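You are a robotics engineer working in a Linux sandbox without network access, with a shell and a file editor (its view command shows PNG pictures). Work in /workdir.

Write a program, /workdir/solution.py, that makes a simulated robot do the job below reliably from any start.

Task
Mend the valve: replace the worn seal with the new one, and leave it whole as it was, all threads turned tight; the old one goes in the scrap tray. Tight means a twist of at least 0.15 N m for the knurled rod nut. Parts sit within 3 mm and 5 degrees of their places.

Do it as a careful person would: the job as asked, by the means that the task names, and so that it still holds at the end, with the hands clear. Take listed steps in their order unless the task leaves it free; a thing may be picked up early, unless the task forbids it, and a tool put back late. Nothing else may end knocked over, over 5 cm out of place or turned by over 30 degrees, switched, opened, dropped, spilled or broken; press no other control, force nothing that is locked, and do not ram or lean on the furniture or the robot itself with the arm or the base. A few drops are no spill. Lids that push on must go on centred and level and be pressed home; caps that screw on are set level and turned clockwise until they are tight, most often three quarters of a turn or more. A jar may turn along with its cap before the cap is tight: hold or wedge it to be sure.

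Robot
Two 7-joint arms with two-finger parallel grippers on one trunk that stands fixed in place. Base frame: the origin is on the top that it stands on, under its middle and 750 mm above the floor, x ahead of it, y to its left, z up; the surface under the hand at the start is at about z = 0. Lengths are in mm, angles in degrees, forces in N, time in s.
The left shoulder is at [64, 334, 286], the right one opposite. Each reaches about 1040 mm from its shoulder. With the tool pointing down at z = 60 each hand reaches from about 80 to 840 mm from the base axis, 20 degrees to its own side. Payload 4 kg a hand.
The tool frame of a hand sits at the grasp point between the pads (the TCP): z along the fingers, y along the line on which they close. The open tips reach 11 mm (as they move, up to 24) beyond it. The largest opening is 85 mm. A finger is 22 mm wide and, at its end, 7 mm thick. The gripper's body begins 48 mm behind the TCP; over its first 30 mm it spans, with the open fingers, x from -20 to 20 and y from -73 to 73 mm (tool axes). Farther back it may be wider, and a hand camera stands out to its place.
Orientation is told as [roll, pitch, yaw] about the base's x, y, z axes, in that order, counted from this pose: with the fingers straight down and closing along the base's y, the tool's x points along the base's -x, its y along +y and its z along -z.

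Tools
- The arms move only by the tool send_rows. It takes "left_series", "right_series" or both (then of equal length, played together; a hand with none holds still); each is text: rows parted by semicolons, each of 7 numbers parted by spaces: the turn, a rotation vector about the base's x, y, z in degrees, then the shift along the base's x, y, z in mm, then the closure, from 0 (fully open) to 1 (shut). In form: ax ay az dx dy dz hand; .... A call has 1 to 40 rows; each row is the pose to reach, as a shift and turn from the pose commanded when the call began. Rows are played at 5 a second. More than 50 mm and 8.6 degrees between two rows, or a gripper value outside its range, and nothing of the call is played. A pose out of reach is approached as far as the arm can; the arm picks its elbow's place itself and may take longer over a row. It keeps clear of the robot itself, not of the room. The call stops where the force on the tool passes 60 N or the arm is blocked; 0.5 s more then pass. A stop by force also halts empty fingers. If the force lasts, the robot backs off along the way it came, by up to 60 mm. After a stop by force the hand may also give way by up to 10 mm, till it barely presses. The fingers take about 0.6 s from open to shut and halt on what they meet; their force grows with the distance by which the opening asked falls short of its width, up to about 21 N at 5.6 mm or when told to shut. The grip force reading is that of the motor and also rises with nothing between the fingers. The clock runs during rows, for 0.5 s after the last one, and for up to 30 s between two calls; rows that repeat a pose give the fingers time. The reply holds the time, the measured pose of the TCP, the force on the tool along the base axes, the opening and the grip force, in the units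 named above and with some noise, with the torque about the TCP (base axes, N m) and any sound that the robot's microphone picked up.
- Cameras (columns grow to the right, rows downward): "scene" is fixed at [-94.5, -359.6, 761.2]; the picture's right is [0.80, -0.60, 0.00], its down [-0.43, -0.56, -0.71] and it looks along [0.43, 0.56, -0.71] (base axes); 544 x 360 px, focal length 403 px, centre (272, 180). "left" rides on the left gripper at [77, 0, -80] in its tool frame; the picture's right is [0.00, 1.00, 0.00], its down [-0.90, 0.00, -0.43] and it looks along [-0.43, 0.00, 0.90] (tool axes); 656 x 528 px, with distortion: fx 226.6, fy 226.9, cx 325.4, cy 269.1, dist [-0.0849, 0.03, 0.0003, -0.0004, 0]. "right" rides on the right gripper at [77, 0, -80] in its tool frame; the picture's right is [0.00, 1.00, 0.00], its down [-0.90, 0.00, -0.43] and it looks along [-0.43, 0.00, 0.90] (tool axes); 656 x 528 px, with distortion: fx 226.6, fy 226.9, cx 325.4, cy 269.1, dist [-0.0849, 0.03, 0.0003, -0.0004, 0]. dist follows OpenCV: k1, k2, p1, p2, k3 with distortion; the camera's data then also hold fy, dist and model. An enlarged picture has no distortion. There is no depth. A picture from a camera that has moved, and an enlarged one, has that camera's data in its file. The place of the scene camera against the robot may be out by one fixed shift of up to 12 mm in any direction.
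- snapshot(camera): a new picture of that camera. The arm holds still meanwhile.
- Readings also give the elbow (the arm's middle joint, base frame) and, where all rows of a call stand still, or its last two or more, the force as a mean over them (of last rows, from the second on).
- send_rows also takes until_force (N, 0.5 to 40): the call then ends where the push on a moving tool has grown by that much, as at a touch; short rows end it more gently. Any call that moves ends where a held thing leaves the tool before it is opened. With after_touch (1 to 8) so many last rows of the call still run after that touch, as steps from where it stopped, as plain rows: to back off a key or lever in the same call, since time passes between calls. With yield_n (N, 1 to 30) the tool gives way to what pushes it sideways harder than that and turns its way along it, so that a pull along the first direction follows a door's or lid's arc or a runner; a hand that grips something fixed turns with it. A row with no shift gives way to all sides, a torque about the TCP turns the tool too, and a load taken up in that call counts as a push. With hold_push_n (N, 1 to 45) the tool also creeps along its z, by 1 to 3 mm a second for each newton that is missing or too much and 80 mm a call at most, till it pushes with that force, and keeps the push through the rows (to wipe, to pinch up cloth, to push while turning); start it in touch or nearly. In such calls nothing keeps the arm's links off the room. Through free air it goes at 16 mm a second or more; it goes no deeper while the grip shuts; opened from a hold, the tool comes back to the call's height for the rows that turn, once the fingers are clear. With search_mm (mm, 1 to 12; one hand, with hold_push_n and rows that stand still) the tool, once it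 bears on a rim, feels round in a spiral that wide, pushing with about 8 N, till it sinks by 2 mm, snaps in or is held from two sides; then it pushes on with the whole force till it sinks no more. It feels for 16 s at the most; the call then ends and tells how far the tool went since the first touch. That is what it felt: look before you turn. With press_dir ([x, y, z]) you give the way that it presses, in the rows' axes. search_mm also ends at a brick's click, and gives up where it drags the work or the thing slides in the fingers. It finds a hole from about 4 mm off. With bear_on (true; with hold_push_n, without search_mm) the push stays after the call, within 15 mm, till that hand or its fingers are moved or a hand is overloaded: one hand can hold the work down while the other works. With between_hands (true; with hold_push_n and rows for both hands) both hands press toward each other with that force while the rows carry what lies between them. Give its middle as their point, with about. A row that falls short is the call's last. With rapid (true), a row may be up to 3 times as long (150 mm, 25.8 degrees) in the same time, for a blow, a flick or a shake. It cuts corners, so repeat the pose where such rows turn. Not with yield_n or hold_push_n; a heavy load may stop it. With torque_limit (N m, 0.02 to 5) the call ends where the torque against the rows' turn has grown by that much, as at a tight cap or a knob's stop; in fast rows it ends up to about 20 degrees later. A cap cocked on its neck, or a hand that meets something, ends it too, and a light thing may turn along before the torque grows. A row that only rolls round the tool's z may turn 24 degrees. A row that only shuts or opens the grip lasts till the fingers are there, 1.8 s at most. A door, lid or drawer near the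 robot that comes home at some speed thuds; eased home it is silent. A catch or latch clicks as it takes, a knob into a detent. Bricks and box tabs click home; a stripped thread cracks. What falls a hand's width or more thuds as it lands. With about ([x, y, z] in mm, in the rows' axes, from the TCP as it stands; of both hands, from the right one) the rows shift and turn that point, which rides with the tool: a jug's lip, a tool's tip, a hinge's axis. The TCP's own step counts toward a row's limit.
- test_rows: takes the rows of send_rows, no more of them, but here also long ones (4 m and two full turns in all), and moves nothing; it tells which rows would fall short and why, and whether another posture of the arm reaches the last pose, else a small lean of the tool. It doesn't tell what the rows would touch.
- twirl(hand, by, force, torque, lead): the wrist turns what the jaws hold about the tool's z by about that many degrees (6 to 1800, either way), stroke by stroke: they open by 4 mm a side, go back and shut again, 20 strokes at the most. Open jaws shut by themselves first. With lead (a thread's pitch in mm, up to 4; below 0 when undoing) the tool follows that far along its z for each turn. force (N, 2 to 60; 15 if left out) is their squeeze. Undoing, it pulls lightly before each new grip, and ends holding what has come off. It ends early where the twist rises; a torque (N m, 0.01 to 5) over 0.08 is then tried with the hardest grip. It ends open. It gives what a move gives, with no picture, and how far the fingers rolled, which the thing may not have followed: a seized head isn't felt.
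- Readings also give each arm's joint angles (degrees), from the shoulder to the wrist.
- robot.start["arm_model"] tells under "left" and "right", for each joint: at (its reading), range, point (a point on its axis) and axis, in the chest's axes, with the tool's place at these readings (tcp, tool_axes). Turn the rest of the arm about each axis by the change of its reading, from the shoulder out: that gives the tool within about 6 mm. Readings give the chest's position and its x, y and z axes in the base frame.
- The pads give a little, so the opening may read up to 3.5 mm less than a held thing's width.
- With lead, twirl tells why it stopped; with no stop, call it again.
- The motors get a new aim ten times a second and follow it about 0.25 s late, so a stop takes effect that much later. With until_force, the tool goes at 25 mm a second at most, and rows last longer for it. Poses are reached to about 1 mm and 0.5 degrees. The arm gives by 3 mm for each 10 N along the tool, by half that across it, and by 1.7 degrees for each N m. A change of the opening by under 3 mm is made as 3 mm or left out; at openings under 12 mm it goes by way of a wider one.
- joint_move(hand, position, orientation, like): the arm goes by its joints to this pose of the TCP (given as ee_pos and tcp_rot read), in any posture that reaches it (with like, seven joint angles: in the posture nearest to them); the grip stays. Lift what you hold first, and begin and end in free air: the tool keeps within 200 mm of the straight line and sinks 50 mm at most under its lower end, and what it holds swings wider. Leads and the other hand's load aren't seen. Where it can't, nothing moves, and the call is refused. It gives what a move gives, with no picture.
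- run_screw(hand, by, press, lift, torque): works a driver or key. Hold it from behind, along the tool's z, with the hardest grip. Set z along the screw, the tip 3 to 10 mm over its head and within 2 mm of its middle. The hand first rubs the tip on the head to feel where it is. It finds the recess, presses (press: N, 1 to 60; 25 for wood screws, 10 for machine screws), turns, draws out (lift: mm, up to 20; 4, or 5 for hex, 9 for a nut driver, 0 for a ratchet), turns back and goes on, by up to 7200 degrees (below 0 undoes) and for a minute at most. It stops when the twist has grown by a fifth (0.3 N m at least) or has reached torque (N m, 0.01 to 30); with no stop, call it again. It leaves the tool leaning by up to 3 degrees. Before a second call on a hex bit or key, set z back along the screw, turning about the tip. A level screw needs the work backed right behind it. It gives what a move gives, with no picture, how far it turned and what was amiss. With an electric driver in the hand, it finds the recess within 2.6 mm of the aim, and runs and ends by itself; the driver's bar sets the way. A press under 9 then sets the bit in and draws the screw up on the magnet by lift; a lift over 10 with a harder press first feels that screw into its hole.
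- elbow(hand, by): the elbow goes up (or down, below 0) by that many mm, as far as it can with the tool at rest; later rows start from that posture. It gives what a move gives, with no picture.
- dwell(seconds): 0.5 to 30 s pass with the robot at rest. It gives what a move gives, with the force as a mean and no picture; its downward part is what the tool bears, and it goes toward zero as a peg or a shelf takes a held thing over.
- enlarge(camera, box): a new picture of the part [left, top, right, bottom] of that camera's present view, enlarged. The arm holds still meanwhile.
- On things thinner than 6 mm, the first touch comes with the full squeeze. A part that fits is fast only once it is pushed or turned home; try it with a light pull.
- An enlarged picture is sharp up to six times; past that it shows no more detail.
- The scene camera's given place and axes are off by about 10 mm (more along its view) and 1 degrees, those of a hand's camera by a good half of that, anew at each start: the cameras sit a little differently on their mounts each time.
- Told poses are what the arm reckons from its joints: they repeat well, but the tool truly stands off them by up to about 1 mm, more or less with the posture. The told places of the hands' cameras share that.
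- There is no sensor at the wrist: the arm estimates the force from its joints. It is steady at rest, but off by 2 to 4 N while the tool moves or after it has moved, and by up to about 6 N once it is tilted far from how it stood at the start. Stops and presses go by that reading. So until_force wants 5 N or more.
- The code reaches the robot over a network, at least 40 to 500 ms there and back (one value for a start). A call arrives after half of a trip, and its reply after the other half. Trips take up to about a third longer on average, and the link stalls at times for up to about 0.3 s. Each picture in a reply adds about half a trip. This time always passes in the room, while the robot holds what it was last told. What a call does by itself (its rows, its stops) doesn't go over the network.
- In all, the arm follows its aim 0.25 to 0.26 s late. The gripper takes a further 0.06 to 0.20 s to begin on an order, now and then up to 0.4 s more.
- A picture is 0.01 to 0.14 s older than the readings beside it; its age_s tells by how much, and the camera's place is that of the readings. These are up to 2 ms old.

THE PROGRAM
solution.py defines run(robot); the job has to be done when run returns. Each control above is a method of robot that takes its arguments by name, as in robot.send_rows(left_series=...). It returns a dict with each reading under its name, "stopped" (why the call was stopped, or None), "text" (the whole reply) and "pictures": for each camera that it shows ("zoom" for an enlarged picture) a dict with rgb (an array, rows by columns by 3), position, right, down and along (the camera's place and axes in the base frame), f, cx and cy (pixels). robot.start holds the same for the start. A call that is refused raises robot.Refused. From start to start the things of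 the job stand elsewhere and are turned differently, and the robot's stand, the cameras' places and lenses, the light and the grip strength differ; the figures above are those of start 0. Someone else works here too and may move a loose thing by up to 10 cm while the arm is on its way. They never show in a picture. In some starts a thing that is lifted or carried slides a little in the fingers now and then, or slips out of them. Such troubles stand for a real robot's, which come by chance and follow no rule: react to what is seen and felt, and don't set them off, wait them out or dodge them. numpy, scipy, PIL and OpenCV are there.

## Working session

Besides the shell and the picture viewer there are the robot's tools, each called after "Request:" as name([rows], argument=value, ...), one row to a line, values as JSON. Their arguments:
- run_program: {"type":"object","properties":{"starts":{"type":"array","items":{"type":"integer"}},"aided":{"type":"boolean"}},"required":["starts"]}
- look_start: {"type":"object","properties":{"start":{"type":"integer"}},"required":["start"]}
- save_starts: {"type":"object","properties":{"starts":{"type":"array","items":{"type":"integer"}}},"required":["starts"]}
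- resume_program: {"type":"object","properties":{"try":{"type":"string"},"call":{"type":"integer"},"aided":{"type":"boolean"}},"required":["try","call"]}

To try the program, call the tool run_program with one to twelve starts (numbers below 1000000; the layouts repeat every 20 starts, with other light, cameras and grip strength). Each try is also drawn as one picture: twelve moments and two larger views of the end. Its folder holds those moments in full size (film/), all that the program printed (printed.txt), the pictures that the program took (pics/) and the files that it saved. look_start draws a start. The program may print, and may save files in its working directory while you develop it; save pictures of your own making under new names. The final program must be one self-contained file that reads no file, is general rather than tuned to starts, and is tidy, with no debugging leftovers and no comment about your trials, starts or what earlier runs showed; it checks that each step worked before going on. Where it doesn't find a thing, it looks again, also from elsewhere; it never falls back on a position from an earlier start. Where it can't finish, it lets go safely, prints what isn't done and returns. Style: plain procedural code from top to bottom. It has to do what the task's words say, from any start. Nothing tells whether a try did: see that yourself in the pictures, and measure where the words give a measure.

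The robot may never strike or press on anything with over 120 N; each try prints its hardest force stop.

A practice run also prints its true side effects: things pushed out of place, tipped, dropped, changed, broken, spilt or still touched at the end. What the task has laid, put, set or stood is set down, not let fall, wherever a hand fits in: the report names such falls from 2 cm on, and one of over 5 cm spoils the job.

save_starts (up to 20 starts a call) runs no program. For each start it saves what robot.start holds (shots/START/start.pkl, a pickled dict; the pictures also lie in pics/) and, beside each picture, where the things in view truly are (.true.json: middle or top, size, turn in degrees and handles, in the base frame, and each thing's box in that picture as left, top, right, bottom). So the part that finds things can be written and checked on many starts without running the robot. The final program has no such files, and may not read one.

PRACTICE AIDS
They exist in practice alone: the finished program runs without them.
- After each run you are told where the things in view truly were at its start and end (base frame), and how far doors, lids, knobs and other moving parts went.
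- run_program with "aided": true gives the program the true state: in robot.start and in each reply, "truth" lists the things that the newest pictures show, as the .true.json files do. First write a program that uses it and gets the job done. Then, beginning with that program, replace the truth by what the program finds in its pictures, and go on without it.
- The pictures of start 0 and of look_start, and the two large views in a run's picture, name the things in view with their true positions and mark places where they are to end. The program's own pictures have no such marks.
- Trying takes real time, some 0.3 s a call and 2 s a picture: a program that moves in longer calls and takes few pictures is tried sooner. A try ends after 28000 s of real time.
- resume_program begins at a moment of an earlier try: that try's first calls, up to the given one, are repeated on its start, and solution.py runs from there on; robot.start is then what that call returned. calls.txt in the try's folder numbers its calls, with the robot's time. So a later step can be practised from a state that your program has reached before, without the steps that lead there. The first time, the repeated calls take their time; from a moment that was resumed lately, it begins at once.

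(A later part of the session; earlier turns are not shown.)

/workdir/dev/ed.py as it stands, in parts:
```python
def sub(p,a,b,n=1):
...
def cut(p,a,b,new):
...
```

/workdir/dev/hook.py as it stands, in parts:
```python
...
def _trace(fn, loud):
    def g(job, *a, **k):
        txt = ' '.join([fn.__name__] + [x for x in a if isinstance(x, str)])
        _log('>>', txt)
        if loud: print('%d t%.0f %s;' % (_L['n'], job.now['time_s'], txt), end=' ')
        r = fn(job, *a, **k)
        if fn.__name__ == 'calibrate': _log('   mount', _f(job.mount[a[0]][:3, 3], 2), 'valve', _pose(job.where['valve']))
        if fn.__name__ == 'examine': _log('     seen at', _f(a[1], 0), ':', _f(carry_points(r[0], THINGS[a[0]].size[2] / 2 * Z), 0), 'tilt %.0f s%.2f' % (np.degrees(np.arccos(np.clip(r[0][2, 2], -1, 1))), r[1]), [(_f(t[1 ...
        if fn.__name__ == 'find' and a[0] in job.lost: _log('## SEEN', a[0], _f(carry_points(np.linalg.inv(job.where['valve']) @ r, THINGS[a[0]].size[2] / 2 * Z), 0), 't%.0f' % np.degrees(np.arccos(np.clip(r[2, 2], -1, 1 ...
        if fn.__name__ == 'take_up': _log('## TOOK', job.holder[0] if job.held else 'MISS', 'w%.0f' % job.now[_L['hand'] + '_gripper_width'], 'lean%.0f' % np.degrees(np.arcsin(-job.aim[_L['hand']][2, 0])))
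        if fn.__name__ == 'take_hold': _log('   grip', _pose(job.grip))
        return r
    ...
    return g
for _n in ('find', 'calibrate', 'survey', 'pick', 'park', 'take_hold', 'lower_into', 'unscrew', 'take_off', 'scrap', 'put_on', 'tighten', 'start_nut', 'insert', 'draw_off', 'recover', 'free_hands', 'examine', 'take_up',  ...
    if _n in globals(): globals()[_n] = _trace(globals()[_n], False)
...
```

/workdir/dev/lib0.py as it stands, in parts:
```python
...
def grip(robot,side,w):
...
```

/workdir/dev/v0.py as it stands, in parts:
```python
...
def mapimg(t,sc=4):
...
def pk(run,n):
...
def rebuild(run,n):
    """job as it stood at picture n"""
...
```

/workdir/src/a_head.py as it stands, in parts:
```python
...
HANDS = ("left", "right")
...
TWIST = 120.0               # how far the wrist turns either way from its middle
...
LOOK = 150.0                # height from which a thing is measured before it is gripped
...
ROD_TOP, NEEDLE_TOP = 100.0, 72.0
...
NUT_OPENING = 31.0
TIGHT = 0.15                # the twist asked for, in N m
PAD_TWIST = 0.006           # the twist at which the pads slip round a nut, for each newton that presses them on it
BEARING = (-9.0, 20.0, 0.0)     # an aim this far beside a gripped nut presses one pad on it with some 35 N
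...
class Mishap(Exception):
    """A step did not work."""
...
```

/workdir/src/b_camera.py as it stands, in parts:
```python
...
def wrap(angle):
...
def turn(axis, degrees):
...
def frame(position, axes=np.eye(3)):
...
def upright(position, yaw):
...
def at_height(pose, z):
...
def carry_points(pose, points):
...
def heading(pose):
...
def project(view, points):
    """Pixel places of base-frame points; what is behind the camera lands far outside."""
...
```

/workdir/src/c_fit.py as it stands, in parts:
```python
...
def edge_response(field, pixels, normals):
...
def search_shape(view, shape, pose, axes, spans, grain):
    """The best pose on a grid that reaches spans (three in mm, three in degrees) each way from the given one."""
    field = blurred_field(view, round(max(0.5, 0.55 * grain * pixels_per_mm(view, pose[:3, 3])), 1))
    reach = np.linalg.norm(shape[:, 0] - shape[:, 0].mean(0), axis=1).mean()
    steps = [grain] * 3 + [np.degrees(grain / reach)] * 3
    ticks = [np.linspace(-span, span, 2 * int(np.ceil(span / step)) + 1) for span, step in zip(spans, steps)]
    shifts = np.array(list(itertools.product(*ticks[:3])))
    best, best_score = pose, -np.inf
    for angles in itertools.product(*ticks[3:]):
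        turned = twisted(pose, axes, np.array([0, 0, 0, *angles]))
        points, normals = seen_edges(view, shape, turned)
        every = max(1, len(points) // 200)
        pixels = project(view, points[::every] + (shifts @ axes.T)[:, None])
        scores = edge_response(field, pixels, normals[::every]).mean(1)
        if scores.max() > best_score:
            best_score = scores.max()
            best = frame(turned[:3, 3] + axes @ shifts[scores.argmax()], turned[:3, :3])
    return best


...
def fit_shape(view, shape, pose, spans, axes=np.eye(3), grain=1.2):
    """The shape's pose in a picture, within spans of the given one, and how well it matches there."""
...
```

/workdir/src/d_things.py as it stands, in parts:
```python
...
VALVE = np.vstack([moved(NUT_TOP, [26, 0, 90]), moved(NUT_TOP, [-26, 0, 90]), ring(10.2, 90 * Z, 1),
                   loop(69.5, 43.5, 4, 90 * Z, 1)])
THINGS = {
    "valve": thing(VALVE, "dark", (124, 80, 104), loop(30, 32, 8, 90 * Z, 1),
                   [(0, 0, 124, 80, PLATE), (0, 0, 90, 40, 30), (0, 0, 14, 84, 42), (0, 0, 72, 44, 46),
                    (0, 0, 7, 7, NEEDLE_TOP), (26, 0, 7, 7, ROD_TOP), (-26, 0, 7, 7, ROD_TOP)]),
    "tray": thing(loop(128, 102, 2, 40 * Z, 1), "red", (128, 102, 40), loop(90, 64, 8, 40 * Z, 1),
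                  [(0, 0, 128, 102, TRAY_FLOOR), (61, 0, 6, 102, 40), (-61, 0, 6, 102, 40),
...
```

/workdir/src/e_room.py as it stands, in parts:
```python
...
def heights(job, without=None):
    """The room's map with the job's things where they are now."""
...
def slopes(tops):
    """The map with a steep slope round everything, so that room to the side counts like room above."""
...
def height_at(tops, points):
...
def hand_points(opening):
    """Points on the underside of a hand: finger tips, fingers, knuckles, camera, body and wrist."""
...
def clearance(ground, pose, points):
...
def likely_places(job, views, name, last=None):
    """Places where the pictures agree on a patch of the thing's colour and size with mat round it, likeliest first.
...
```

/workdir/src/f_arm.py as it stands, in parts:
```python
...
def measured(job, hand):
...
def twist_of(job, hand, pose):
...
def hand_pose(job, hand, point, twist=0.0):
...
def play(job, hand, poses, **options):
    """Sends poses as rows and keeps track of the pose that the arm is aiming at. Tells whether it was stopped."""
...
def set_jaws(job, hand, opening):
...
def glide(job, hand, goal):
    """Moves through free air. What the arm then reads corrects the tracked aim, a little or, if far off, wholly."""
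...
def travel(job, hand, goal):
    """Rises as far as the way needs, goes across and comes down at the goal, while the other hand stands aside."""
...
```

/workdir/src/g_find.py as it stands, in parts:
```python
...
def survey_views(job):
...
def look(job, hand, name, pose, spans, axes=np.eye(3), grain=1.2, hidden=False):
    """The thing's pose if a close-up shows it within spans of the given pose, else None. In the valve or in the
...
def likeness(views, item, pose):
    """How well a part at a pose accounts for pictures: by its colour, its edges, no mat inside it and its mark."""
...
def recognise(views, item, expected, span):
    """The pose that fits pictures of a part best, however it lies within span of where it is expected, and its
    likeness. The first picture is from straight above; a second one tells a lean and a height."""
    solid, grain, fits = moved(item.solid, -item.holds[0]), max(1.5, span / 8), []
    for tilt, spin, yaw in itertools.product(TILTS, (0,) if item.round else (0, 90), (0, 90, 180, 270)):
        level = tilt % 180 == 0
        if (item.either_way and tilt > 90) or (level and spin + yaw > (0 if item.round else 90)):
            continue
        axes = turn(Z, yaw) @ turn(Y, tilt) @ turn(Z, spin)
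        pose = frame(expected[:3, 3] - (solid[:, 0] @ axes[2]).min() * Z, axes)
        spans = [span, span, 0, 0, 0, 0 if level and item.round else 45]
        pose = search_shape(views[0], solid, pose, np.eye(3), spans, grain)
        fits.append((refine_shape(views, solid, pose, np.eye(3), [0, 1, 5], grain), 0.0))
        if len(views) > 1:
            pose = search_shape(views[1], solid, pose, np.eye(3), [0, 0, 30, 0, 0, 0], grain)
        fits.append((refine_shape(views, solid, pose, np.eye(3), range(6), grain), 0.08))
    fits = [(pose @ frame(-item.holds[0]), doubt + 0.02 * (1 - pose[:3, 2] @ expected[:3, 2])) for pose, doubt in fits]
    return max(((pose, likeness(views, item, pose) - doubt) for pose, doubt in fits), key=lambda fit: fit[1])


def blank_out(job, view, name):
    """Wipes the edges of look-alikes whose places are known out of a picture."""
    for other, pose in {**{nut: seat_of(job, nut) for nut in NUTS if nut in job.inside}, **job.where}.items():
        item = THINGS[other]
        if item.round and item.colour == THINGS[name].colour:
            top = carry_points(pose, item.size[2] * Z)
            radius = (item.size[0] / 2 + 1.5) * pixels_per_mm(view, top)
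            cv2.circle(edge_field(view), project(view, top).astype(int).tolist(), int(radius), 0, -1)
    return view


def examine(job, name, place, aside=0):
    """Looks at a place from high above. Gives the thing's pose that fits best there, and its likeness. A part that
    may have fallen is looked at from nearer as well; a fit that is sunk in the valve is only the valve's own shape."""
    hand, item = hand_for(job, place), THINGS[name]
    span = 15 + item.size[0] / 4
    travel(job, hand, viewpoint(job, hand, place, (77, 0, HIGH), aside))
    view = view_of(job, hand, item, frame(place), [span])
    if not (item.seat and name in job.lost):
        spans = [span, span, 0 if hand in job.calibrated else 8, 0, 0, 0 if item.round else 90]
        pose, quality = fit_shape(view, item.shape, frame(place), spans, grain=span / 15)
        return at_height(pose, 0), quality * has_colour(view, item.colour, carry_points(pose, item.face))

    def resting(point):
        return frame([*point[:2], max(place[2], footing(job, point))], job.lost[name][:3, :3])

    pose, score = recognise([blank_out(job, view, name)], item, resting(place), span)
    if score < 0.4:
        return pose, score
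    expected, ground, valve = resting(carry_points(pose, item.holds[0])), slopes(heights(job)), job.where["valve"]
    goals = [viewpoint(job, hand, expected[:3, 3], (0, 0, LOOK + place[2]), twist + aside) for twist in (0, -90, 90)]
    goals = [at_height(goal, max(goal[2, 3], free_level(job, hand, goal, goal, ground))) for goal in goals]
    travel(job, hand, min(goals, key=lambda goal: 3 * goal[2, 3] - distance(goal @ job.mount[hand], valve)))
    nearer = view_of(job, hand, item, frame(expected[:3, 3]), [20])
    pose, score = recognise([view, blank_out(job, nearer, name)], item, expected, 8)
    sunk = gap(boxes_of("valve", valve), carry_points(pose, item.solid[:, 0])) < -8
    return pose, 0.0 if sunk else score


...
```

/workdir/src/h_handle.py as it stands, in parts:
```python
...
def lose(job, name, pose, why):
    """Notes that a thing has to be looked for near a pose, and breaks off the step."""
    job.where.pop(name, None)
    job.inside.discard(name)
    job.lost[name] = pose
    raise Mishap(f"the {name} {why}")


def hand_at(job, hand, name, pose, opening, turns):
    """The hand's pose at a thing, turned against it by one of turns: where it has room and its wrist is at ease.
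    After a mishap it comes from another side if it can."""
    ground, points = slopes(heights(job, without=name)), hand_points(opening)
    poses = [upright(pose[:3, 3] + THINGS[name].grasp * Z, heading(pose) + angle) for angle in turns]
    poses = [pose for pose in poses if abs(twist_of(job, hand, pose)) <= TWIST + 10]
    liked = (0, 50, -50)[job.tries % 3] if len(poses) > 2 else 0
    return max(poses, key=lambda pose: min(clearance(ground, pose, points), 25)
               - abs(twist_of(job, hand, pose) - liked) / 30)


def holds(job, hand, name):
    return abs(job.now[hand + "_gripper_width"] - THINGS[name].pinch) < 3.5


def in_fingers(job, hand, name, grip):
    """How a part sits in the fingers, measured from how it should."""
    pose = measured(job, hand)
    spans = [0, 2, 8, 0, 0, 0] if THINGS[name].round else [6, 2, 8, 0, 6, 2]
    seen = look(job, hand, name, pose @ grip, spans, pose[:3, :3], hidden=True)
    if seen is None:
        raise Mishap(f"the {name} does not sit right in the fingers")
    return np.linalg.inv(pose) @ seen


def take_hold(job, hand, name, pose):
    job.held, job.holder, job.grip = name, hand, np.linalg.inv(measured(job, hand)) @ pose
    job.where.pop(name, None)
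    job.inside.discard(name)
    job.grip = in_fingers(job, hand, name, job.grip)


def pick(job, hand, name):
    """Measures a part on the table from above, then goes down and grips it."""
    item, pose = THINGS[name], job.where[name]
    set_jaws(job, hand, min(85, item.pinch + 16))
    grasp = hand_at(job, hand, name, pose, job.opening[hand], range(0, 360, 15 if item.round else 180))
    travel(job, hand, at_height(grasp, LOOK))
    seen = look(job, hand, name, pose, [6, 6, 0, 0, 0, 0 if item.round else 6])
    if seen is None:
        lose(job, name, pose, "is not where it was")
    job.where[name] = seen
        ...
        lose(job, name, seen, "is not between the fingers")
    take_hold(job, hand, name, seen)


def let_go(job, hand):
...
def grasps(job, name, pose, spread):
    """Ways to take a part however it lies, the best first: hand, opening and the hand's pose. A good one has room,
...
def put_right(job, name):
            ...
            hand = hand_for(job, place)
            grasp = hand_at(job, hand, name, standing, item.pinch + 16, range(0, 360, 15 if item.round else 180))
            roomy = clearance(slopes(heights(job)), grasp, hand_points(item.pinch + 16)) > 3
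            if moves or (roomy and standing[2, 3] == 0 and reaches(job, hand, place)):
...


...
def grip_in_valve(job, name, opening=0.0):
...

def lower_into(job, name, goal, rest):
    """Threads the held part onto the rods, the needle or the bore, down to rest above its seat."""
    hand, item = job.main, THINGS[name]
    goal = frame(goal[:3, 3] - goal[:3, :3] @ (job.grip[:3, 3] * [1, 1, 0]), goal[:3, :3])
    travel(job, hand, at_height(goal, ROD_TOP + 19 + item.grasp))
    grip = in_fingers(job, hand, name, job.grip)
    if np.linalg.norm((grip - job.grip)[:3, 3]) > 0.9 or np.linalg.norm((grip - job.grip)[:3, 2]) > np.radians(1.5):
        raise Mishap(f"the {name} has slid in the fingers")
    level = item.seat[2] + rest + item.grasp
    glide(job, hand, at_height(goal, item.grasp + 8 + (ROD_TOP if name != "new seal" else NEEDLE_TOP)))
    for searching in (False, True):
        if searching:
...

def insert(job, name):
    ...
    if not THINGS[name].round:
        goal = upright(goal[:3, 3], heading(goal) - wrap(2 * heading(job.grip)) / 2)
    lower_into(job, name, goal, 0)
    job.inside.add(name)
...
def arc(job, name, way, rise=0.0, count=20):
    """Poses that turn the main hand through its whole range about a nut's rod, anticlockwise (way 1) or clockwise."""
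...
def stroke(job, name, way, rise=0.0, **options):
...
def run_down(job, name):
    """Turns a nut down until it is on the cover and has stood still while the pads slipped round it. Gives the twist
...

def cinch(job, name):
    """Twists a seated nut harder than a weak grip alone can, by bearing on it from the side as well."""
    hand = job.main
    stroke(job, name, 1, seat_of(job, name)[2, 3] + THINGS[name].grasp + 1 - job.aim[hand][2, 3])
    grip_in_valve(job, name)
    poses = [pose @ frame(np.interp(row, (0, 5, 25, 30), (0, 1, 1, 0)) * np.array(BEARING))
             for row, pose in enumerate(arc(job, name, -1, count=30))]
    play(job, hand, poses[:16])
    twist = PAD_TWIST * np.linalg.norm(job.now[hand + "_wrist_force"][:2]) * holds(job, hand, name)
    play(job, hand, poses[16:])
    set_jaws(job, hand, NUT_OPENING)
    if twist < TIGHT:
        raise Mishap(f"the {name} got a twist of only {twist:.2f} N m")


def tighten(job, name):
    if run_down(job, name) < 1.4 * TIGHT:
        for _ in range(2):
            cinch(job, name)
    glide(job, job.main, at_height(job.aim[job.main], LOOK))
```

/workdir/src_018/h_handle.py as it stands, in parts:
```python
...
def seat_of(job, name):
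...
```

```bash
cd /workdir; cat > /tmp/a.py <<'E'
exec(open('/workdir/dev/v0.py').read())
import tracemalloc,resource,time
d=pk('029_start204',45) if glob.glob('/workdir/runs/029_start204/p0045.pkl') else None
print(sorted(glob.glob('/workdir/runs/029_start204/p*.pkl'))[-5:])
d=pk('029_start200',45)
print(resource.getrusage(resource.RUSAGE_SELF).ru_maxrss/1e3)
tracemalloc.start(); t=time.time()
print(fit_shape(d['view'],VALVE,d['where']['valve'],[20,20,14,0,0,2],grain=1.8)[1], time.time()-t)
print(tracemalloc.get_traced_memory()[1]/1e6, resource.getrusage(resource.RUSAGE_SELF).ru_maxrss/1e3)
E
python3 /tmp/a.py; tail -5 runs/029_start204/log.txt | cut -c1-150
```

```text
['/workdir/runs/029_start204/p0041.pkl', '/workdir/runs/029_start204/p0044.pkl', '/workdir/runs/029_start204/p0046.pkl', '/workdir/runs/029_start204/p0049.pkl', '/workdir/runs/029_start204/p0051.pkl']
102.044
0.8695931019855387 1.1571035385131836
405.839746 541.932
48 send r t107 | 239.1 20.8 146.0 | 0.2 0.1 -77.2 F -0.3 0.3 0.7 Tz 0.07 w 85.3 0.1 q 25 -56 36 4
49 enlarge right
     fit 238.99 20.71 0.00 y90.0 t0.0 -> 239.33 22.60 1.20 y89.6 t0.0 q0.87
50 send r t112 | 239.0 20.4 146.1 | 0.1 0.2 2.9 F 0.3 -0.7 1.1 Tz -0.02 w 85.3 0.0 q 18 -76 51 70
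51 enlarge right
```

```bash
cd /workdir; cat dev/t9.sh; ls dev; cat dev/t9.py 2>/dev/null | head -50; cat dev/ed.py; cat dev/drops.sh
```

```text
export OMP_NUM_THREADS=1 OPENBLAS_NUM_THREADS=1; cd /workdir
(python3 dev/t9.py 0 "$@" > /tmp/t9a.txt 2>&1 &  python3 dev/t9.py 1 "$@" > /tmp/t9b.txt 2>&1; wait); sort -n /tmp/t9a.txt /tmp/t9b.txt > /tmp/t9.txt; wc -l < /tmp/t9.txt; grep -c BAD /tmp/t9.txt
drops.sh
e1.py
e2.py
e3.py
e4.py
e5.py
e6.py
e7.py
ed.py
hist.py
hook.py
lg.sh
lg2.sh
lib0.py
lint.py
mkpairs.py
mkset.py
mos.py
pairs.pkl
pk.py
set.pkl
show.py
t1.py
t2.py
t3.py
t4.py
t5.py
t6.py
t7.py
t8.py
t9.py
t9.sh
t9v.py
twist.py
v0.py
x_drop.py
x_tip.py
x_twist.py
exec(open('/workdir/dev/v0.py').read())
S=load('/workdir/dev/pairs.pkl'); only=sys.argv[2:]; half=int(sys.argv[1]); out=[]
rng=np.random.default_rng(0)
for k,(run,n1,n2,name,tilt,c,slant,rel) in enumerate(S):
    off=rng.uniform(-3,3,2)
    if half<2 and k%2!=half: continue
    if only and not any(o in name or o==str(k) for o in only): continue
    d=pk(run,n1); views=[d['view'],pk(run,n2)['view']]; it=THINGS[name]; t0=time.process_time()
    place=np.r_[c[:2]+off,0]; place[2]=footing(SimpleNamespace(where=d['where']),place)
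    if c[2]>40: place[2]=it.seat[2]+25
    P1,s1=recognise(views[:1],it,frame(place),15+it.size[0]/4)
    P,s=recognise(views,it,frame(place),8)
    t=np.degrees(np.arccos(P[2,2].clip(-1,1))); cc=carry_points(P,it.size[2]/2*Z)
    if it.either_way: t=min(t,180-t); tilt=min(tilt,180-tilt)
    out.append((k,P,s))
    print(k,run,n1,n2,name,'sl%.0f'%slant,'z%.0f'%c[2],'tilt %.0f->%.0f'%(tilt,t),'err',(cc-c).round(1),'s %.2f %.2f'%(s1,s),'e1 %.0f'%np.linalg.norm((carry_points(P1,it.size[2]/2*Z)-c)[:2]),'%.0fs'%(time.process_time()-t0),'BAD' if abs(t-tilt)>10 or np.linalg.norm(cc-c)>5 else '',flush=True)
pickle.dump(out,open(f'/tmp/t9_{half}.pkl','wb'))
def sub(p,a,b,n=1):
    p='/workdir/'+p; s=open(p).read(); assert a in s,(p,a); open(p,'w').write(s.replace(a,b) if n==0 else s.replace(a,b,n))
def cut(p,a,b,new):
    p='/workdir/'+p; s=open(p).read(); i=s.index(a); j=s.index(b,i) if b else len(s); open(p,'w').write(s[:i]+new+s[j:])
#!/bin/bash
# compact story of the drops in a run
awk '{ if ($1 ~ /^[0-9]+$/) n=$1 }
/^## DROP/ {sub(/^## DROP/,""); sub(/ base.*/,""); printf "\n[%d]%s:", n, $0}
/^## FOUND/ {printf " =%s", $NF}
/^## SEEN/ {printf " S(%s %s %s %s)", $(NF-3), $(NF-2), $(NF-1), $NF}
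/^## TOOK/ {printf " T%d(%s %s %s)", n, $3, $4, $5}
/^## UNFOUND/ {printf " UNFOUND@%d", n}
/^## FAILED/ {printf " **FAILED@%d**", n}
/^Traceback/ {printf " TRACEBACK@%d", n}
/^!! MISHAP/ && !/forced drop|not to be found/ {s=$0; sub(/^!! MISHAP (the )?/,"",s); sub(/(first|second) nut |stopped in row/,"",s); if (s!=last) printf " !%d:%s", n, substr(s,1,46); else printf " !"; last=s}
END {print ""}' /workdir/runs/$1/log.txt
```

```bash
cd /workdir; cp -r src src_029; time bash dev/t9.sh; grep BAD /tmp/t9.txt | cut -c1-150; cp /tmp/t9.txt /tmp/t9_base.txt; ls runs | cut -c1-3 | uniq -c | tr '\n' ' '
```

```text
144
4
29 018_start11 580 498 first nut sl3 z11 tilt 90->91 err [ 2.5 -0.3  6.3] s 0.80 0.64 e1 2 4s BAD
92 018_start7 324 364 first nut sl0 z11 tilt 156->30 err [ 1.5  0.6 -1. ] s 0.81 0.91 e1 1 3s BAD
96 018_start7 464 477 first nut sl10 z10 tilt 162->180 err [-1.9 -0.5 -3. ] s 0.81 0.82 e1 2 3s BAD
142 017_start1 326 329 piston sl0 z10 tilt 115->115 err [6.9 0.2 1.2] s 0.90 0.86 e1 6 4s BAD
      1 002       1 003       1 004       1 005       1 006       1 007       1 008       4 009       3 010       3 011       3 012       3 013       3 014       3 015       3 016       6 017       8 018       4 019       6 020       8 021       2 022       2 023       1 024       1 025       1 026       1 027       4 028      12 029 
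real	5m41.620s
user	11m2.626s
sys	0m6.733s
```

```bash
cd /workdir; cat > /tmp/a.py <<'E'
exec(open('/workdir/dev/v0.py').read())
item=THINGS['cover']
for a,b,pl in ((473,476,(372,-8)),(544,547,(364,0)),(617,620,(364,0))):
    v=pk('029_start200',a)['view']; w=pk('029_start200',b)['view']
    for span in (32,16,11,8):
        t=time.time(); P,s=recognise([v],item,frame([*pl,0]),span); print(a,span,carry_points(P,item.holds[0]).round(),round(s,2),round(time.time()-t,1))
    P,s=recognise([v,w],item,frame([378,-2,0]),8); print('  two',carry_points(P,item.holds[0]).round(),round(s,2))
job=rebuild('029_start200',473)
print(height_at(job.room,np.array([[378,-2,0.],[370,0,0],[390,-4,0],[400,-6,0]])))
T=frame([378,-2,22],turn(Z,-11)@turn(X,90))@frame(-item.holds[0])
job.inside={'new seal','barrel','piston'}; job.main='right'
for h in HANDS: job.aim[h]=hand_pose(job,h,[300,0,400])
for g in grasps(job,'cover',T,0)[:200:25]: print(g[0],round(g[1]),g[2][:3,3].round(),round(heading(g[2])),round(np.degrees(np.arcsin(-g[2][2,0]))),round(clearance(slopes(job.room),g[2],hand_points(g[1]))))
cv2.imwrite('/tmp/m.png',mapimg(heights(job),6)[...,::-1])
E
python3 /tmp/a.py
```

```text
473 32 [389.  34.  35.] 0.62 3.0
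473 16 [378.  -1.  22.] 0.89 4.8
473 11 [378.  -1.  22.] 0.89 5.9
473 8 [378.  -1.  22.] 0.89 4.0
  two [378.  -2.  22.] 0.71
544 32 [400.  16.  44.] 0.68 2.9
544 16 [379.  -1.  22.] 0.92 4.7
544 11 [379.  -1.  22.] 0.92 6.0
544 8 [379.  -1.  43.] 0.9 4.0
  two [378.  -1.  22.] 0.79
617 32 [400.  16.  39.] 0.72 3.1
617 16 [378.  -1.  22.] 0.94 4.6
617 11 [378.  -1.  22.] 0.94 5.8
617 8 [378.  -1.  22.] 0.94 4.1
  two [378.  -1.  22.] 0.84
[0. 0. 0. 0.]
right 29 [351.   2.  39.] 0 0 9
left 37 [352.  -1.  39.] 18 0 27
left 29 [343.   2.  35.] 0 -30 4
left 25 [347.   4.  38.] -6 -15 -5
right 46 [363.  -1.  39.] 24 -30 -13
left 26 [350.   4.  43.] 162 20 -19
left 31 [352.   1.  39.] -174 20 -22
left 39 [352.  -2.  43.] -156 20 -22
```

View /tmp/m.png

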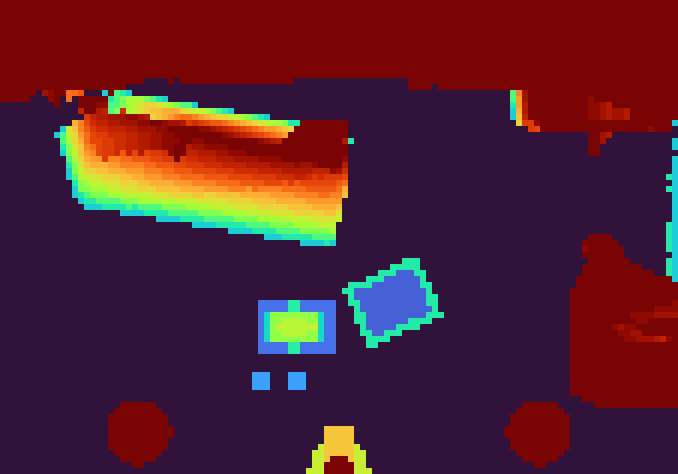

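```bash
cd /workdir; cat > /tmp/e.py <<'E'
exec(open('/workdir/dev/ed.py').read())
# memory
sub('src/c_fit.py','''    shifts = np.array(list(itertools.product(*ticks[:3])))
''','''    shifts = np.array(list(itertools.product(*ticks[:3]))) @ axes.T
''')
sub('src/c_fit.py','''        pixels = project(view, points[::every] + (shifts @ axes.T)[:, None])
        scores = edge_response(field, pixels, normals[::every]).mean(1)
        if scores.max() > best_score:
            best_score = scores.max()
            best = frame(turned[:3, 3] + axes @ shifts[scores.argmax()], turned[:3, :3])
''','''        for batch in np.array_split(shifts, len(shifts) // 400 + 1):
            scores = edge_response(field, project(view, points[::every] + batch[:, None]), normals[::every]).mean(1)
            if scores.max() > best_score:
                best, best_score = frame(batch[scores.argmax()]) @ turned, scores.max()
''')
# two spans, same way round
sub('src/g_find.py','''    pose, score = recognise([blank_out(job, view, name)], item, resting(place), span)
''','''    blank_out(job, view, name)
    pose, score = max((recognise([view], item, resting(place), span / k) for k in (1, 2.5)), key=lambda fit: fit[1])
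''')
sub('src/g_find.py','''    fits = [(pose @ frame(-item.holds[0]), doubt + 0.02 * (1 - pose[:3, 2] @ expected[:3, 2])) for pose, doubt in fits]
''','''    fits = [(pose @ upright(-item.holds[0], 180 * (pose[:3, 0] @ expected[:3, 0] < 0)),
             doubt + 0.02 * (1 - pose[:3, 2] @ expected[:3, 2])) for pose, doubt in fits]
''')
sub('src/g_find.py','''    likeness. The first picture is from straight above; a second one tells a lean and a height."""''',
'''    likeness. Of poses that look alike it is the one nearest to the expected. The first picture is from straight
    above; a second one tells a lean and a height."""''')
# grip measured only where it is needed
sub('src/h_handle.py','''    job.inside.discard(name)
    job.grip = in_fingers(job, hand, name, job.grip)
''','''    job.inside.discard(name)
''')
sub('src/h_handle.py','''    take_hold(job, hand, name, seen)
''','''    take_hold(job, hand, name, seen)
    check_grip(job)
''')
cut('src/h_handle.py','def in_fingers','def take_hold','''def check_grip(job):
    """Measures how the held part sits in the fingers."""
    name, pose = job.held, measured(job, job.holder)
    spans = [0, 2, 10, 0, 0, 0] if THINGS[name].round else [6, 2, 10, 0, 6, 2]
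    seen = look(job, job.holder, name, pose @ job.grip, spans, pose[:3, :3], hidden=True)
    if seen is not None:
        job.grip = np.linalg.inv(pose) @ seen
    if seen is None or job.grip[2, 2] < np.cos(np.radians(2.5)):
        raise Mishap(f"the {name} does not sit right in the fingers")


''')
cut('src/h_handle.py','def lower_into','    for searching in','''def lower_into(job, name, goal, rest):
    """Threads the held part onto the rods, the needle or the bore, down to rest above its seat. It is measured once
    more above them, since it may have slid on the way."""
    hand, item = job.main, THINGS[name]
    travel(job, hand, at_height(goal, ROD_TOP + 19) @ frame(-job.grip[:3, 3]))
    check_grip(job)
    level = item.seat[2] + rest - job.grip[2, 3]
    glide(job, hand, at_height(goal, 8 + (NEEDLE_TOP if name == "new seal" else ROD_TOP)) @ frame(-job.grip[:3, 3]))
''')
# the same way round
cut('src/h_handle.py','def hand_at','def holds','''def workable(job, hand, pose):
    return abs(twist_of(job, hand, pose)) <= TWIST + 10


def hand_at(job, hand, name, pose, opening, turns):
    """The hand's pose at a thing, turned against it by one of turns: where it has room and its wrist is at ease.
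    After a mishap it comes from another side if it can."""
    ground, points = slopes(heights(job, without=name)), hand_points(opening)
    poses = [upright(pose[:3, 3] + THINGS[name].grasp * Z, heading(pose) + angle) for angle in turns]
    poses = [pose for pose in poses if workable(job, hand, pose)]
    liked = (0, 50, -50)[job.tries % 3] if len(poses) > 2 else 0
    return max(poses, key=lambda pose: min(clearance(ground, pose, points), 25)
               - abs(twist_of(job, hand, pose) - liked) / 30)


def grip_at(job, hand, name, pose):
    """The hand's pose round a part that stands on the table. An oblong one is taken across, and if there is room from
    the side that lets it go back into the valve the way round it was."""
    item, opening = THINGS[name], THINGS[name].pinch + 16
    if item.round:
        return hand_at(job, hand, name, pose, opening, range(0, 360, 15))
    grasp = hand_at(job, hand, name, pose, opening, (0, 180))
    other = grasp @ upright([0, 0, 0], 180)
    if (not workable(job, hand, seat_of(job, name) @ np.linalg.inv(pose) @ grasp) and workable(job, hand, other)
            and clearance(slopes(heights(job, without=name)), other, hand_points(opening)) > 3):
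        return other
    return grasp


''')
sub('src/h_handle.py','''    set_jaws(job, hand, min(85, item.pinch + 16))
    grasp = hand_at(job, hand, name, pose, job.opening[hand], range(0, 360, 15 if item.round else 180))
''','''    grasp = grip_at(job, hand, name, pose)
    set_jaws(job, hand, item.pinch + 16)
''')
sub('src/h_handle.py','''            grasp = hand_at(job, hand, name, standing, item.pinch + 16, range(0, 360, 15 if item.round else 180))
''','''            grasp = grip_at(job, hand, name, standing)
''')
sub('src/h_handle.py','''        goal = upright(goal[:3, 3], heading(goal) - wrap(2 * heading(job.grip)) / 2)
''','''        goals = [upright(goal[:3, 3], heading(job.where["valve"]) - heading(job.grip) + angle) for angle in (0, 180)]
        goal = next(goal for goal in goals if workable(job, job.main, goal))
''')
# cinch
cut('src/h_handle.py','def cinch',None,'''def cinch(job, name):
    """Twists a seated nut harder than a weak grip alone can, by bearing on it from the side as well. Gives the twist
    at which the pad slipped."""
    hand, twist = job.main, 0.0
    stroke(job, name, 1, seat_of(job, name)[2, 3] + THINGS[name].grasp + 1 - job.aim[hand][2, 3])
    grip_in_valve(job, name)
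    poses = [pose @ frame(np.interp(row, (0, 5, 25, 30), (0, 1, 1, 0)) * np.array(BEARING))
             for row, pose in enumerate(arc(job, name, -1, count=30))]
    for first in range(0, len(poses), 8):
        play(job, hand, poses[first:first + 8])
        twist = max(twist, PAD_TWIST * np.linalg.norm(job.now[hand + "_wrist_force"][:2]) * holds(job, hand, name))
    set_jaws(job, hand, NUT_OPENING)
    return twist


def tighten(job, name):
    twist = run_down(job, name)
    if twist < 1.4 * TIGHT:
        twist = max(twist, cinch(job, name), cinch(job, name))
    glide(job, job.main, at_height(job.aim[job.main], LOOK))
    if twist < TIGHT:
        raise Mishap(f"the {name} got a twist of only {twist:.2f} N m")
''')
sub('dev/hook.py',"if fn.__name__ == 'take_hold': _log","if fn.__name__ == 'check_grip': _log")
sub('dev/hook.py',"'take_hold', 'lower_into'","'take_hold', 'check_grip', 'cinch', 'lower_into'")
E
python3 /tmp/e.py; grep -n "in_fingers" src/*.py dev/x_*.py; ./build.sh; python3 dev/lint.py; ./build.sh hook; cat > /tmp/a.py <<'E'
exec(open('/workdir/dev/v0.py').read())
import tracemalloc,resource,time
d=pk('029_start200',45); t=time.time()
print(fit_shape(d['view'],VALVE,d['where']['valve'],[20,20,14,0,0,2],grain=1.8)[1], time.time()-t)
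print(resource.getrusage(resource.RUSAGE_SELF).ru_maxrss/1e3)
job=rebuild('029_start200',473); t=time.time()
likely_places(job,survey_views(job),'cover'); print(time.time()-t,resource.getrusage(resource.RUSAGE_SELF).ru_maxrss/1e3)
E
python3 /tmp/a.py
```

```text
1439 lines
shadow project x
shadow coloured colour
shadow loop run
unused local loop marks
shadow block x
unused local edge_errors axes
unused local edge_errors own
unused local refine_shape shape
unused local refine_shape grain
unused local refine_shape power
shadow refine_shape slopes
shadow thing colour
shadow thing boxes
shadow part colour
shadow part holds
shadow map_room name
shadow boxes_of name
unused local boxes_of pose
shadow boxes_of x
unused local boxes without
shadow boxes name
unused local gap points
shadow seat_of name
shadow footing name
unused local hand_points half
shadow hand_points x
shadow likely_places name
shadow polar x
shadow survey x
shadow has_colour colour
shadow look name
unused local likeness inside
shadow blank_out name
shadow examine name
unused local examine ground
shadow find name
shadow find attempt
shadow find x
unused local misfit points
unused local misfit change
shadow lose name
shadow hand_at name
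shadow grip_at name
shadow holds name
shadow check_grip name
shadow take_hold name
shadow pick name
shadow let_go name
shadow set_down name
unused local park hands
shadow fetch name
shadow grasps name
shadow take_up name
shadow put_right name
shadow over_seat name
shadow height_in_valve name
shadow reach_in name
shadow grip_in_valve name
shadow in_seat name
shadow draw_off name
shadow lower_into name
shadow insert name
shadow arc name
unused local arc way
unused local arc rise
shadow arc rise
unused local arc start
unused local arc centre
shadow stroke name
shadow stroke rise
shadow unscrew name
shadow start_nut name
shadow run_down name
shadow cinch name
shadow tighten name
shadow get_ready name
shadow genexpr name
shadow take_off name
shadow scrap name
shadow put_on name
shadow recover name
shadow lambda name
shadow attempt name
shadow run name
shadow genexpr name
unused ['NUT', 'NUT_BELOW', 'SEAL', 'run']
long []
1502 lines
0.8695931019855387 0.6976289749145508
130.348
0.4415624141693115 194.0
```

Request:
run_program(starts=[200,204,206,210,215,207,208,209])

```text
start 200: the program ran to its end; ended at 1238 s after 516 calls; force stops 0; side effects: none; picture: runs/030_start200/film.png
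truly, at the start (base frame, mm): new seal middle [262.0, 207.0, 7.0], turned 9.0 degrees; air barrel middle [240.0, 72.0, 60.0], turned -90.0 degrees; brass piston middle [240.0, 72.0, 76.0], turned -90.0 degrees; end cover middle [240.0, 72.0, 82.0], turned -90.0 degrees; knurled rod nut middle [240.0, 98.0, 97.0], turned -90.0 degrees; knurled rod nut middle [240.0, 46.0, 97.0], turned -90.0 degrees; scrap tray top [279.0, -92.0, 4.0], turned -66.0 degrees; valve leaflet middle [507.0, 203.0, 133.0], turned -100.0 degrees; parts box middle [690.0, 542.0, 23.0], turned -97.0 degrees; scrap tray middle [279.0, -92.0, 20.0], turned -66.0 degrees
truly, at the end (base frame, mm): new seal middle [240.0, 72.0, 49.0], turned 24.0 degrees; air barrel middle [240.0, 72.0, 60.0], turned -90.0 degrees; brass piston middle [240.0, 72.0, 76.0], turned -84.0 degrees; end cover middle [240.0, 72.0, 82.0], turned -90.0 degrees; knurled rod nut middle [240.0, 98.0, 97.0], turned -109.0 degrees; knurled rod nut middle [240.0, 46.0, 97.0], turned -100.0 degrees; worn seal middle [281.0, -90.0, 11.0], turned -156.0 degrees; scrap tray top [279.0, -92.0, 4.0], turned -66.0 degrees
[call 271] Mishap: the barrel is not between the fingers.
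The valve is mended, its nuts are tight and the worn seal is in the scrap tray.
END calls 516 t 1238.2 main right

start 204: the program ran to its end; ended at 1191 s after 495 calls; force stops 0; side effects: none; picture: runs/030_start204/film.png
truly, at the start (base frame, mm): new seal middle [402.0, 235.0, 7.0], turned 11.0 degrees; air barrel middle [240.0, 22.0, 60.0], turned -90.0 degrees; brass piston middle [240.0, 22.0, 76.0], turned -90.0 degrees; end cover middle [240.0, 22.0, 82.0], turned -90.0 degrees; knurled rod nut middle [240.0, 48.0, 97.0], turned -90.0 degrees; knurled rod nut middle [240.0, -4.0, 97.0], turned -90.0 degrees; scrap tray top [144.0, -194.0, 4.0], turned -62.0 degrees; valve leaflet middle [576.0, -1.0, 133.0], turned -82.0 degrees; scrap tray middle [144.0, -194.0, 20.0], turned -62.0 degrees
truly, at the end (base frame, mm): new seal middle [240.0, 22.0, 49.0], turned -4.0 degrees; air barrel middle [240.0, 22.0, 60.0], turned -90.0 degrees; brass piston middle [240.0, 22.0, 76.0], turned -90.0 degrees; end cover middle [240.0, 22.0, 82.0], turned -90.0 degrees; knurled rod nut middle [240.0, 48.0, 97.0], turned -59.0 degrees; knurled rod nut middle [240.0, -4.0, 97.0], turned 145.0 degrees; worn seal middle [146.0, -193.0, 11.0], turned 27.0 degrees; scrap tray top [144.0, -194.0, 4.0], turned -62.0 degrees
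[call 283] Mishap: the barrel is not between the fingers.
The valve is mended, its nuts are tight and the worn seal is in the scrap tray.
END calls 495 t 1191.2 main left

start 206: the program ran to its end; ended at 1179 s after 527 calls; force stops 0; side effects: none; picture: runs/030_start206/film.png
truly, at the start (base frame, mm): new seal middle [73.0, 76.0, 7.0], turned 145.0 degrees; air barrel middle [240.0, 122.0, 60.0], turned -90.0 degrees; brass piston middle [240.0, 122.0, 76.0], turned -90.0 degrees; end cover middle [240.0, 122.0, 82.0], turned -90.0 degrees; knurled rod nut middle [240.0, 148.0, 97.0], turned -90.0 degrees; knurled rod nut middle [240.0, 96.0, 97.0], turned -90.0 degrees; scrap tray top [310.0, -94.0, 4.0], turned -59.0 degrees; valve leaflet middle [568.0, 54.0, 133.0], turned -107.0 degrees; parts box middle [690.0, 592.0, 23.0], turned -97.0 degrees; scrap tray middle [310.0, -94.0, 20.0], turned -59.0 degrees
truly, at the end (base frame, mm): new seal middle [240.0, 122.0, 49.0], turned -167.0 degrees; air barrel middle [240.0, 122.0, 60.0], turned -90.0 degrees; brass piston middle [240.0, 122.0, 76.0], turned -90.0 degrees; end cover middle [240.0, 122.0, 82.0], turned -90.0 degrees; knurled rod nut middle [240.0, 148.0, 97.0], turned 115.0 degrees; knurled rod nut middle [240.0, 96.0, 97.0], turned 107.0 degrees; worn seal middle [311.0, -93.0, 11.0], turned -149.0 degrees; scrap tray top [310.0, -94.0, 4.0], turned -59.0 degrees
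[call 215] Mishap: the right hand stopped: stopped in row 5 (right hand): the held thing left the tool; the commanded pose is now the measured one.
The valve is mended, its nuts are tight and the worn seal is in the scrap tray.
END calls 527 t 1178.7 main right

start 210: the program ran to its end; ended at 1170 s after 509 calls; force stops 0; side effects: none; picture: runs/030_start210/film.png
truly, at the start (base frame, mm): new seal middle [121.0, 141.0, 7.0], turned 54.0 degrees; air barrel middle [240.0, 122.0, 60.0], turned -90.0 degrees; brass piston middle [240.0, 122.0, 76.0], turned -90.0 degrees; end cover middle [240.0, 122.0, 82.0], turned -90.0 degrees; knurled rod nut middle [240.0, 148.0, 97.0], turned -90.0 degrees; knurled rod nut middle [240.0, 96.0, 97.0], turned -90.0 degrees; scrap tray top [151.0, -54.0, 4.0], turned -76.0 degrees; valve leaflet middle [447.0, 83.0, 133.0], turned -91.0 degrees; parts box middle [690.0, 592.0, 23.0], turned -97.0 degrees; scrap tray middle [151.0, -54.0, 20.0], turned -76.0 degrees
truly, at the end (base frame, mm): new seal middle [240.0, 122.0, 49.0], turned 100.0 degrees; air barrel middle [240.0, 122.0, 60.0], turned -90.0 degrees; brass piston middle [240.0, 122.0, 76.0], turned -88.0 degrees; end cover middle [240.0, 122.0, 82.0], turned -90.0 degrees; knurled rod nut middle [240.0, 148.0, 97.0], turned 123.0 degrees; knurled rod nut middle [240.0, 96.0, 97.0], turned -35.0 degrees; worn seal middle [153.0, -53.0, 11.0], turned -166.0 degrees; scrap tray top [151.0, -54.0, 4.0], turned -76.0 degrees
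The valve is mended, its nuts are tight and the worn seal is in the scrap tray.
END calls 509 t 1169.9 main right

start 215: the program ran to its end; ended at 1281 s after 577 calls; force stops 0; side effects: none; picture: runs/030_start215/film.png
truly, at the start (base frame, mm): new seal middle [189.0, 223.0, 7.0], turned 176.0 degrees; air barrel middle [190.0, -28.0, 60.0], turned -90.0 degrees; brass piston middle [190.0, -28.0, 76.0], turned -90.0 degrees; end cover middle [190.0, -28.0, 82.0], turned -90.0 degrees; knurled rod nut middle [190.0, -2.0, 97.0], turned -90.0 degrees; knurled rod nut middle [190.0, -54.0, 97.0], turned -90.0 degrees; scrap tray top [240.0, -190.0, 4.0], turned -79.0 degrees; valve leaflet middle [481.0, -100.0, 133.0], turned -97.0 degrees; scrap tray middle [240.0, -190.0, 20.0], turned -79.0 degrees
truly, at the end (base frame, mm): air barrel middle [190.0, -28.0, 60.0], turned -90.0 degrees; brass piston middle [190.0, -28.0, 76.0], turned 180.0 degrees; end cover middle [190.0, -28.0, 82.0], turned -90.0 degrees; knurled rod nut middle [190.0, -2.0, 97.0], turned 146.0 degrees; knurled rod nut middle [190.0, -54.0, 97.0], turned 144.0 degrees; worn seal middle [243.0, -190.0, 11.0], turned 5.0 degrees; scrap tray top [240.0, -190.0, 4.0], turned -79.0 degrees; supply carton middle [615.0, -508.0, 55.0], turned -87.0 degrees
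[call 279] Mishap: the right hand stopped: stopped in row 6 (right hand): the held thing left the tool; the commanded pose is now the measured one.
[call 370] Mishap: the left hand stopped: stopped in row 5 (left hand): the held thing left the tool; the commanded pose is now the measured one.
The valve is mended, its nuts are tight and the worn seal is in the scrap tray.
END calls 577 t 1280.7 main left

start 207: the program ran to its end; ended at 1074 s after 498 calls; force stops 0; side effects: none; picture: runs/030_start207/film.png
truly, at the start (base frame, mm): new seal middle [275.0, 146.0, 7.0], turned 147.0 degrees; air barrel middle [190.0, 72.0, 60.0], turned -90.0 degrees; brass piston middle [190.0, 72.0, 76.0], turned -90.0 degrees; end cover middle [190.0, 72.0, 82.0], turned -90.0 degrees; knurled rod nut middle [190.0, 98.0, 97.0], turned -90.0 degrees; knurled rod nut middle [190.0, 46.0, 97.0], turned -90.0 degrees; scrap tray top [285.0, -161.0, 4.0], turned -74.0 degrees; valve leaflet middle [485.0, -18.0, 133.0], turned -84.0 degrees; scrap tray middle [285.0, -161.0, 20.0], turned -74.0 degrees
truly, at the end (base frame, mm): new seal middle [190.0, 72.0, 49.0], turned 177.0 degrees; air barrel middle [190.0, 72.0, 60.0], turned -90.0 degrees; brass piston middle [190.0, 72.0, 76.0], turned -15.0 degrees; end cover middle [190.0, 72.0, 82.0], turned -90.0 degrees; knurled rod nut middle [190.0, 98.0, 97.0], turned 128.0 degrees; knurled rod nut middle [190.0, 46.0, 97.0], turned 133.0 degrees; worn seal middle [287.0, -160.0, 11.0], turned -164.0 degrees; scrap tray top [285.0, -161.0, 4.0], turned -74.0 degrees; supply carton middle [615.0, -408.0, 55.0], turned -87.0 degrees
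The valve is mended, its nuts are tight and the worn seal is in the scrap tray.
END calls 498 t 1073.6 main right

start 208: the program ran to its end; ended at 1036 s after 470 calls; force stops 0; side effects: none; picture: runs/030_start208/film.png
truly, at the start (base frame, mm): new seal middle [303.0, -128.0, 7.0], turned -178.0 degrees; air barrel middle [240.0, -28.0, 60.0], turned -90.0 degrees; brass piston middle [240.0, -28.0, 76.0], turned -90.0 degrees; end cover middle [240.0, -28.0, 82.0], turned -90.0 degrees; knurled rod nut middle [240.0, -2.0, 97.0], turned -90.0 degrees; knurled rod nut middle [240.0, -54.0, 97.0], turned -90.0 degrees; scrap tray top [267.0, -295.0, 4.0], turned -106.0 degrees; valve leaflet middle [509.0, -17.0, 133.0], turned -111.0 degrees; supply carton middle [665.0, -508.0, 55.0], turned -87.0 degrees; scrap tray middle [267.0, -295.0, 20.0], turned -106.0 degrees
truly, at the end (base frame, mm): new seal middle [240.0, -28.0, 49.0], turned -88.0 degrees; air barrel middle [240.0, -28.0, 60.0], turned -90.0 degrees; brass piston middle [240.0, -28.0, 76.0], turned -90.0 degrees; end cover middle [240.0, -28.0, 82.0], turned -90.0 degrees; knurled rod nut middle [240.0, -2.0, 97.0], turned 129.0 degrees; knurled rod nut middle [240.0, -54.0, 97.0], turned 142.0 degrees; worn seal middle [270.0, -296.0, 11.0], turned -16.0 degrees; scrap tray top [267.0, -295.0, 4.0], turned -106.0 degrees
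The valve is mended, its nuts are tight and the worn seal is in the scrap tray.
END calls 470 t 1036.2 main left

start 209: the program ran to its end; ended at 1176 s after 527 calls; force stops 0; side effects: none; picture: runs/030_start209/film.png
truly, at the start (base frame, mm): new seal middle [127.0, 179.0, 7.0], turned 139.0 degrees; air barrel middle [190.0, 72.0, 60.0], turned -90.0 degrees; brass piston middle [190.0, 72.0, 76.0], turned -90.0 degrees; end cover middle [190.0, 72.0, 82.0], turned -90.0 degrees; knurled rod nut middle [190.0, 98.0, 97.0], turned -90.0 degrees; knurled rod nut middle [190.0, 46.0, 97.0], turned -90.0 degrees; scrap tray top [261.0, -170.0, 4.0], turned -72.0 degrees; valve leaflet middle [505.0, -33.0, 133.0], turned -98.0 degrees; scrap tray middle [261.0, -170.0, 20.0], turned -72.0 degrees; parts box middle [640.0, 542.0, 23.0], turned -97.0 degrees
truly, at the end (base frame, mm): new seal middle [190.0, 72.0, 49.0], turned -85.0 degrees; air barrel middle [190.0, 72.0, 60.0], turned -90.0 degrees; brass piston middle [190.0, 72.0, 76.0], turned -90.0 degrees; end cover middle [190.0, 72.0, 82.0], turned -90.0 degrees; knurled rod nut middle [190.0, 98.0, 97.0], turned -157.0 degrees; knurled rod nut middle [190.0, 46.0, 97.0], turned 128.0 degrees; worn seal middle [263.0, -170.0, 11.0], turned -162.0 degrees; scrap tray top [261.0, -170.0, 4.0], turned -72.0 degrees; supply carton middle [615.0, -408.0, 55.0], turned -87.0 degrees
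[call 417] Mishap: the second nut is not between the fingers.
The valve is mended, its nuts are tight and the worn seal is in the scrap tray.
END calls 527 t 1176.1 main right
```

```bash
cd /workdir; ls runs/029_start201 | grep -v "^p0"; ls runs/029_start201/film | head -20; ls runs/029_start201/pics | tail -3; tail -3 runs/029_start201/calls.txt | cut -c1-200; cat dev/x_twist.py | head -40
```

```text
calls.txt
film
film.png
log.txt
pics
printed.txt
solution.py
00_0s.png
01_44s.png
02_96s.png
03_140s.png
04_204s.png
05_286s.png
06_354s.png
07_490s.png
08_680s.png
09_844s.png
10_987s.png
11_1137s.png
537_zoom.png
551_zoom.json
551_zoom.png
498 1128.2 s send_rows
499 1129.3 s send_rows
500 1136.5 s joint_move


_cinch = cinch
def cinch(job, name):
    def yaw():
        seat = seat_of(job, name); close_up(job, job.main, seat[:3, 3], 30)
        T = [t for t in _L['T'] if 'nut' in t[0] and np.linalg.norm(np.array(t[1][:2]) - seat[:2, 3]) < 8]
        return T[0][2] if T else None
    a = yaw(); _cinch(job, name); print(name, 'cinch', a, '->', yaw())
def run(robot):
    job = begin(robot)
    attempt(job, get_ready, 'things'); hand = job.main
    for name in NUTS:
        seat = seat_of(job, name)
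        set_jaws(job, hand, NUT_OPENING); reach_in(job, name, hand_pose(job, hand, seat[:3, 3], -TWIST))
        for k in range(2):
            grip_in_valve(job, name); stroke(job, name, 1, LEAD); g = job.now[hand + '_grip_force']; set_jaws(job, hand, NUT_OPENING); stroke(job, name, -1)
        glide(job, hand, at_height(job.aim[hand], LOOK)); attempt(job, put_on, name)
    print('grip', g, hand); free_hands(job)
```

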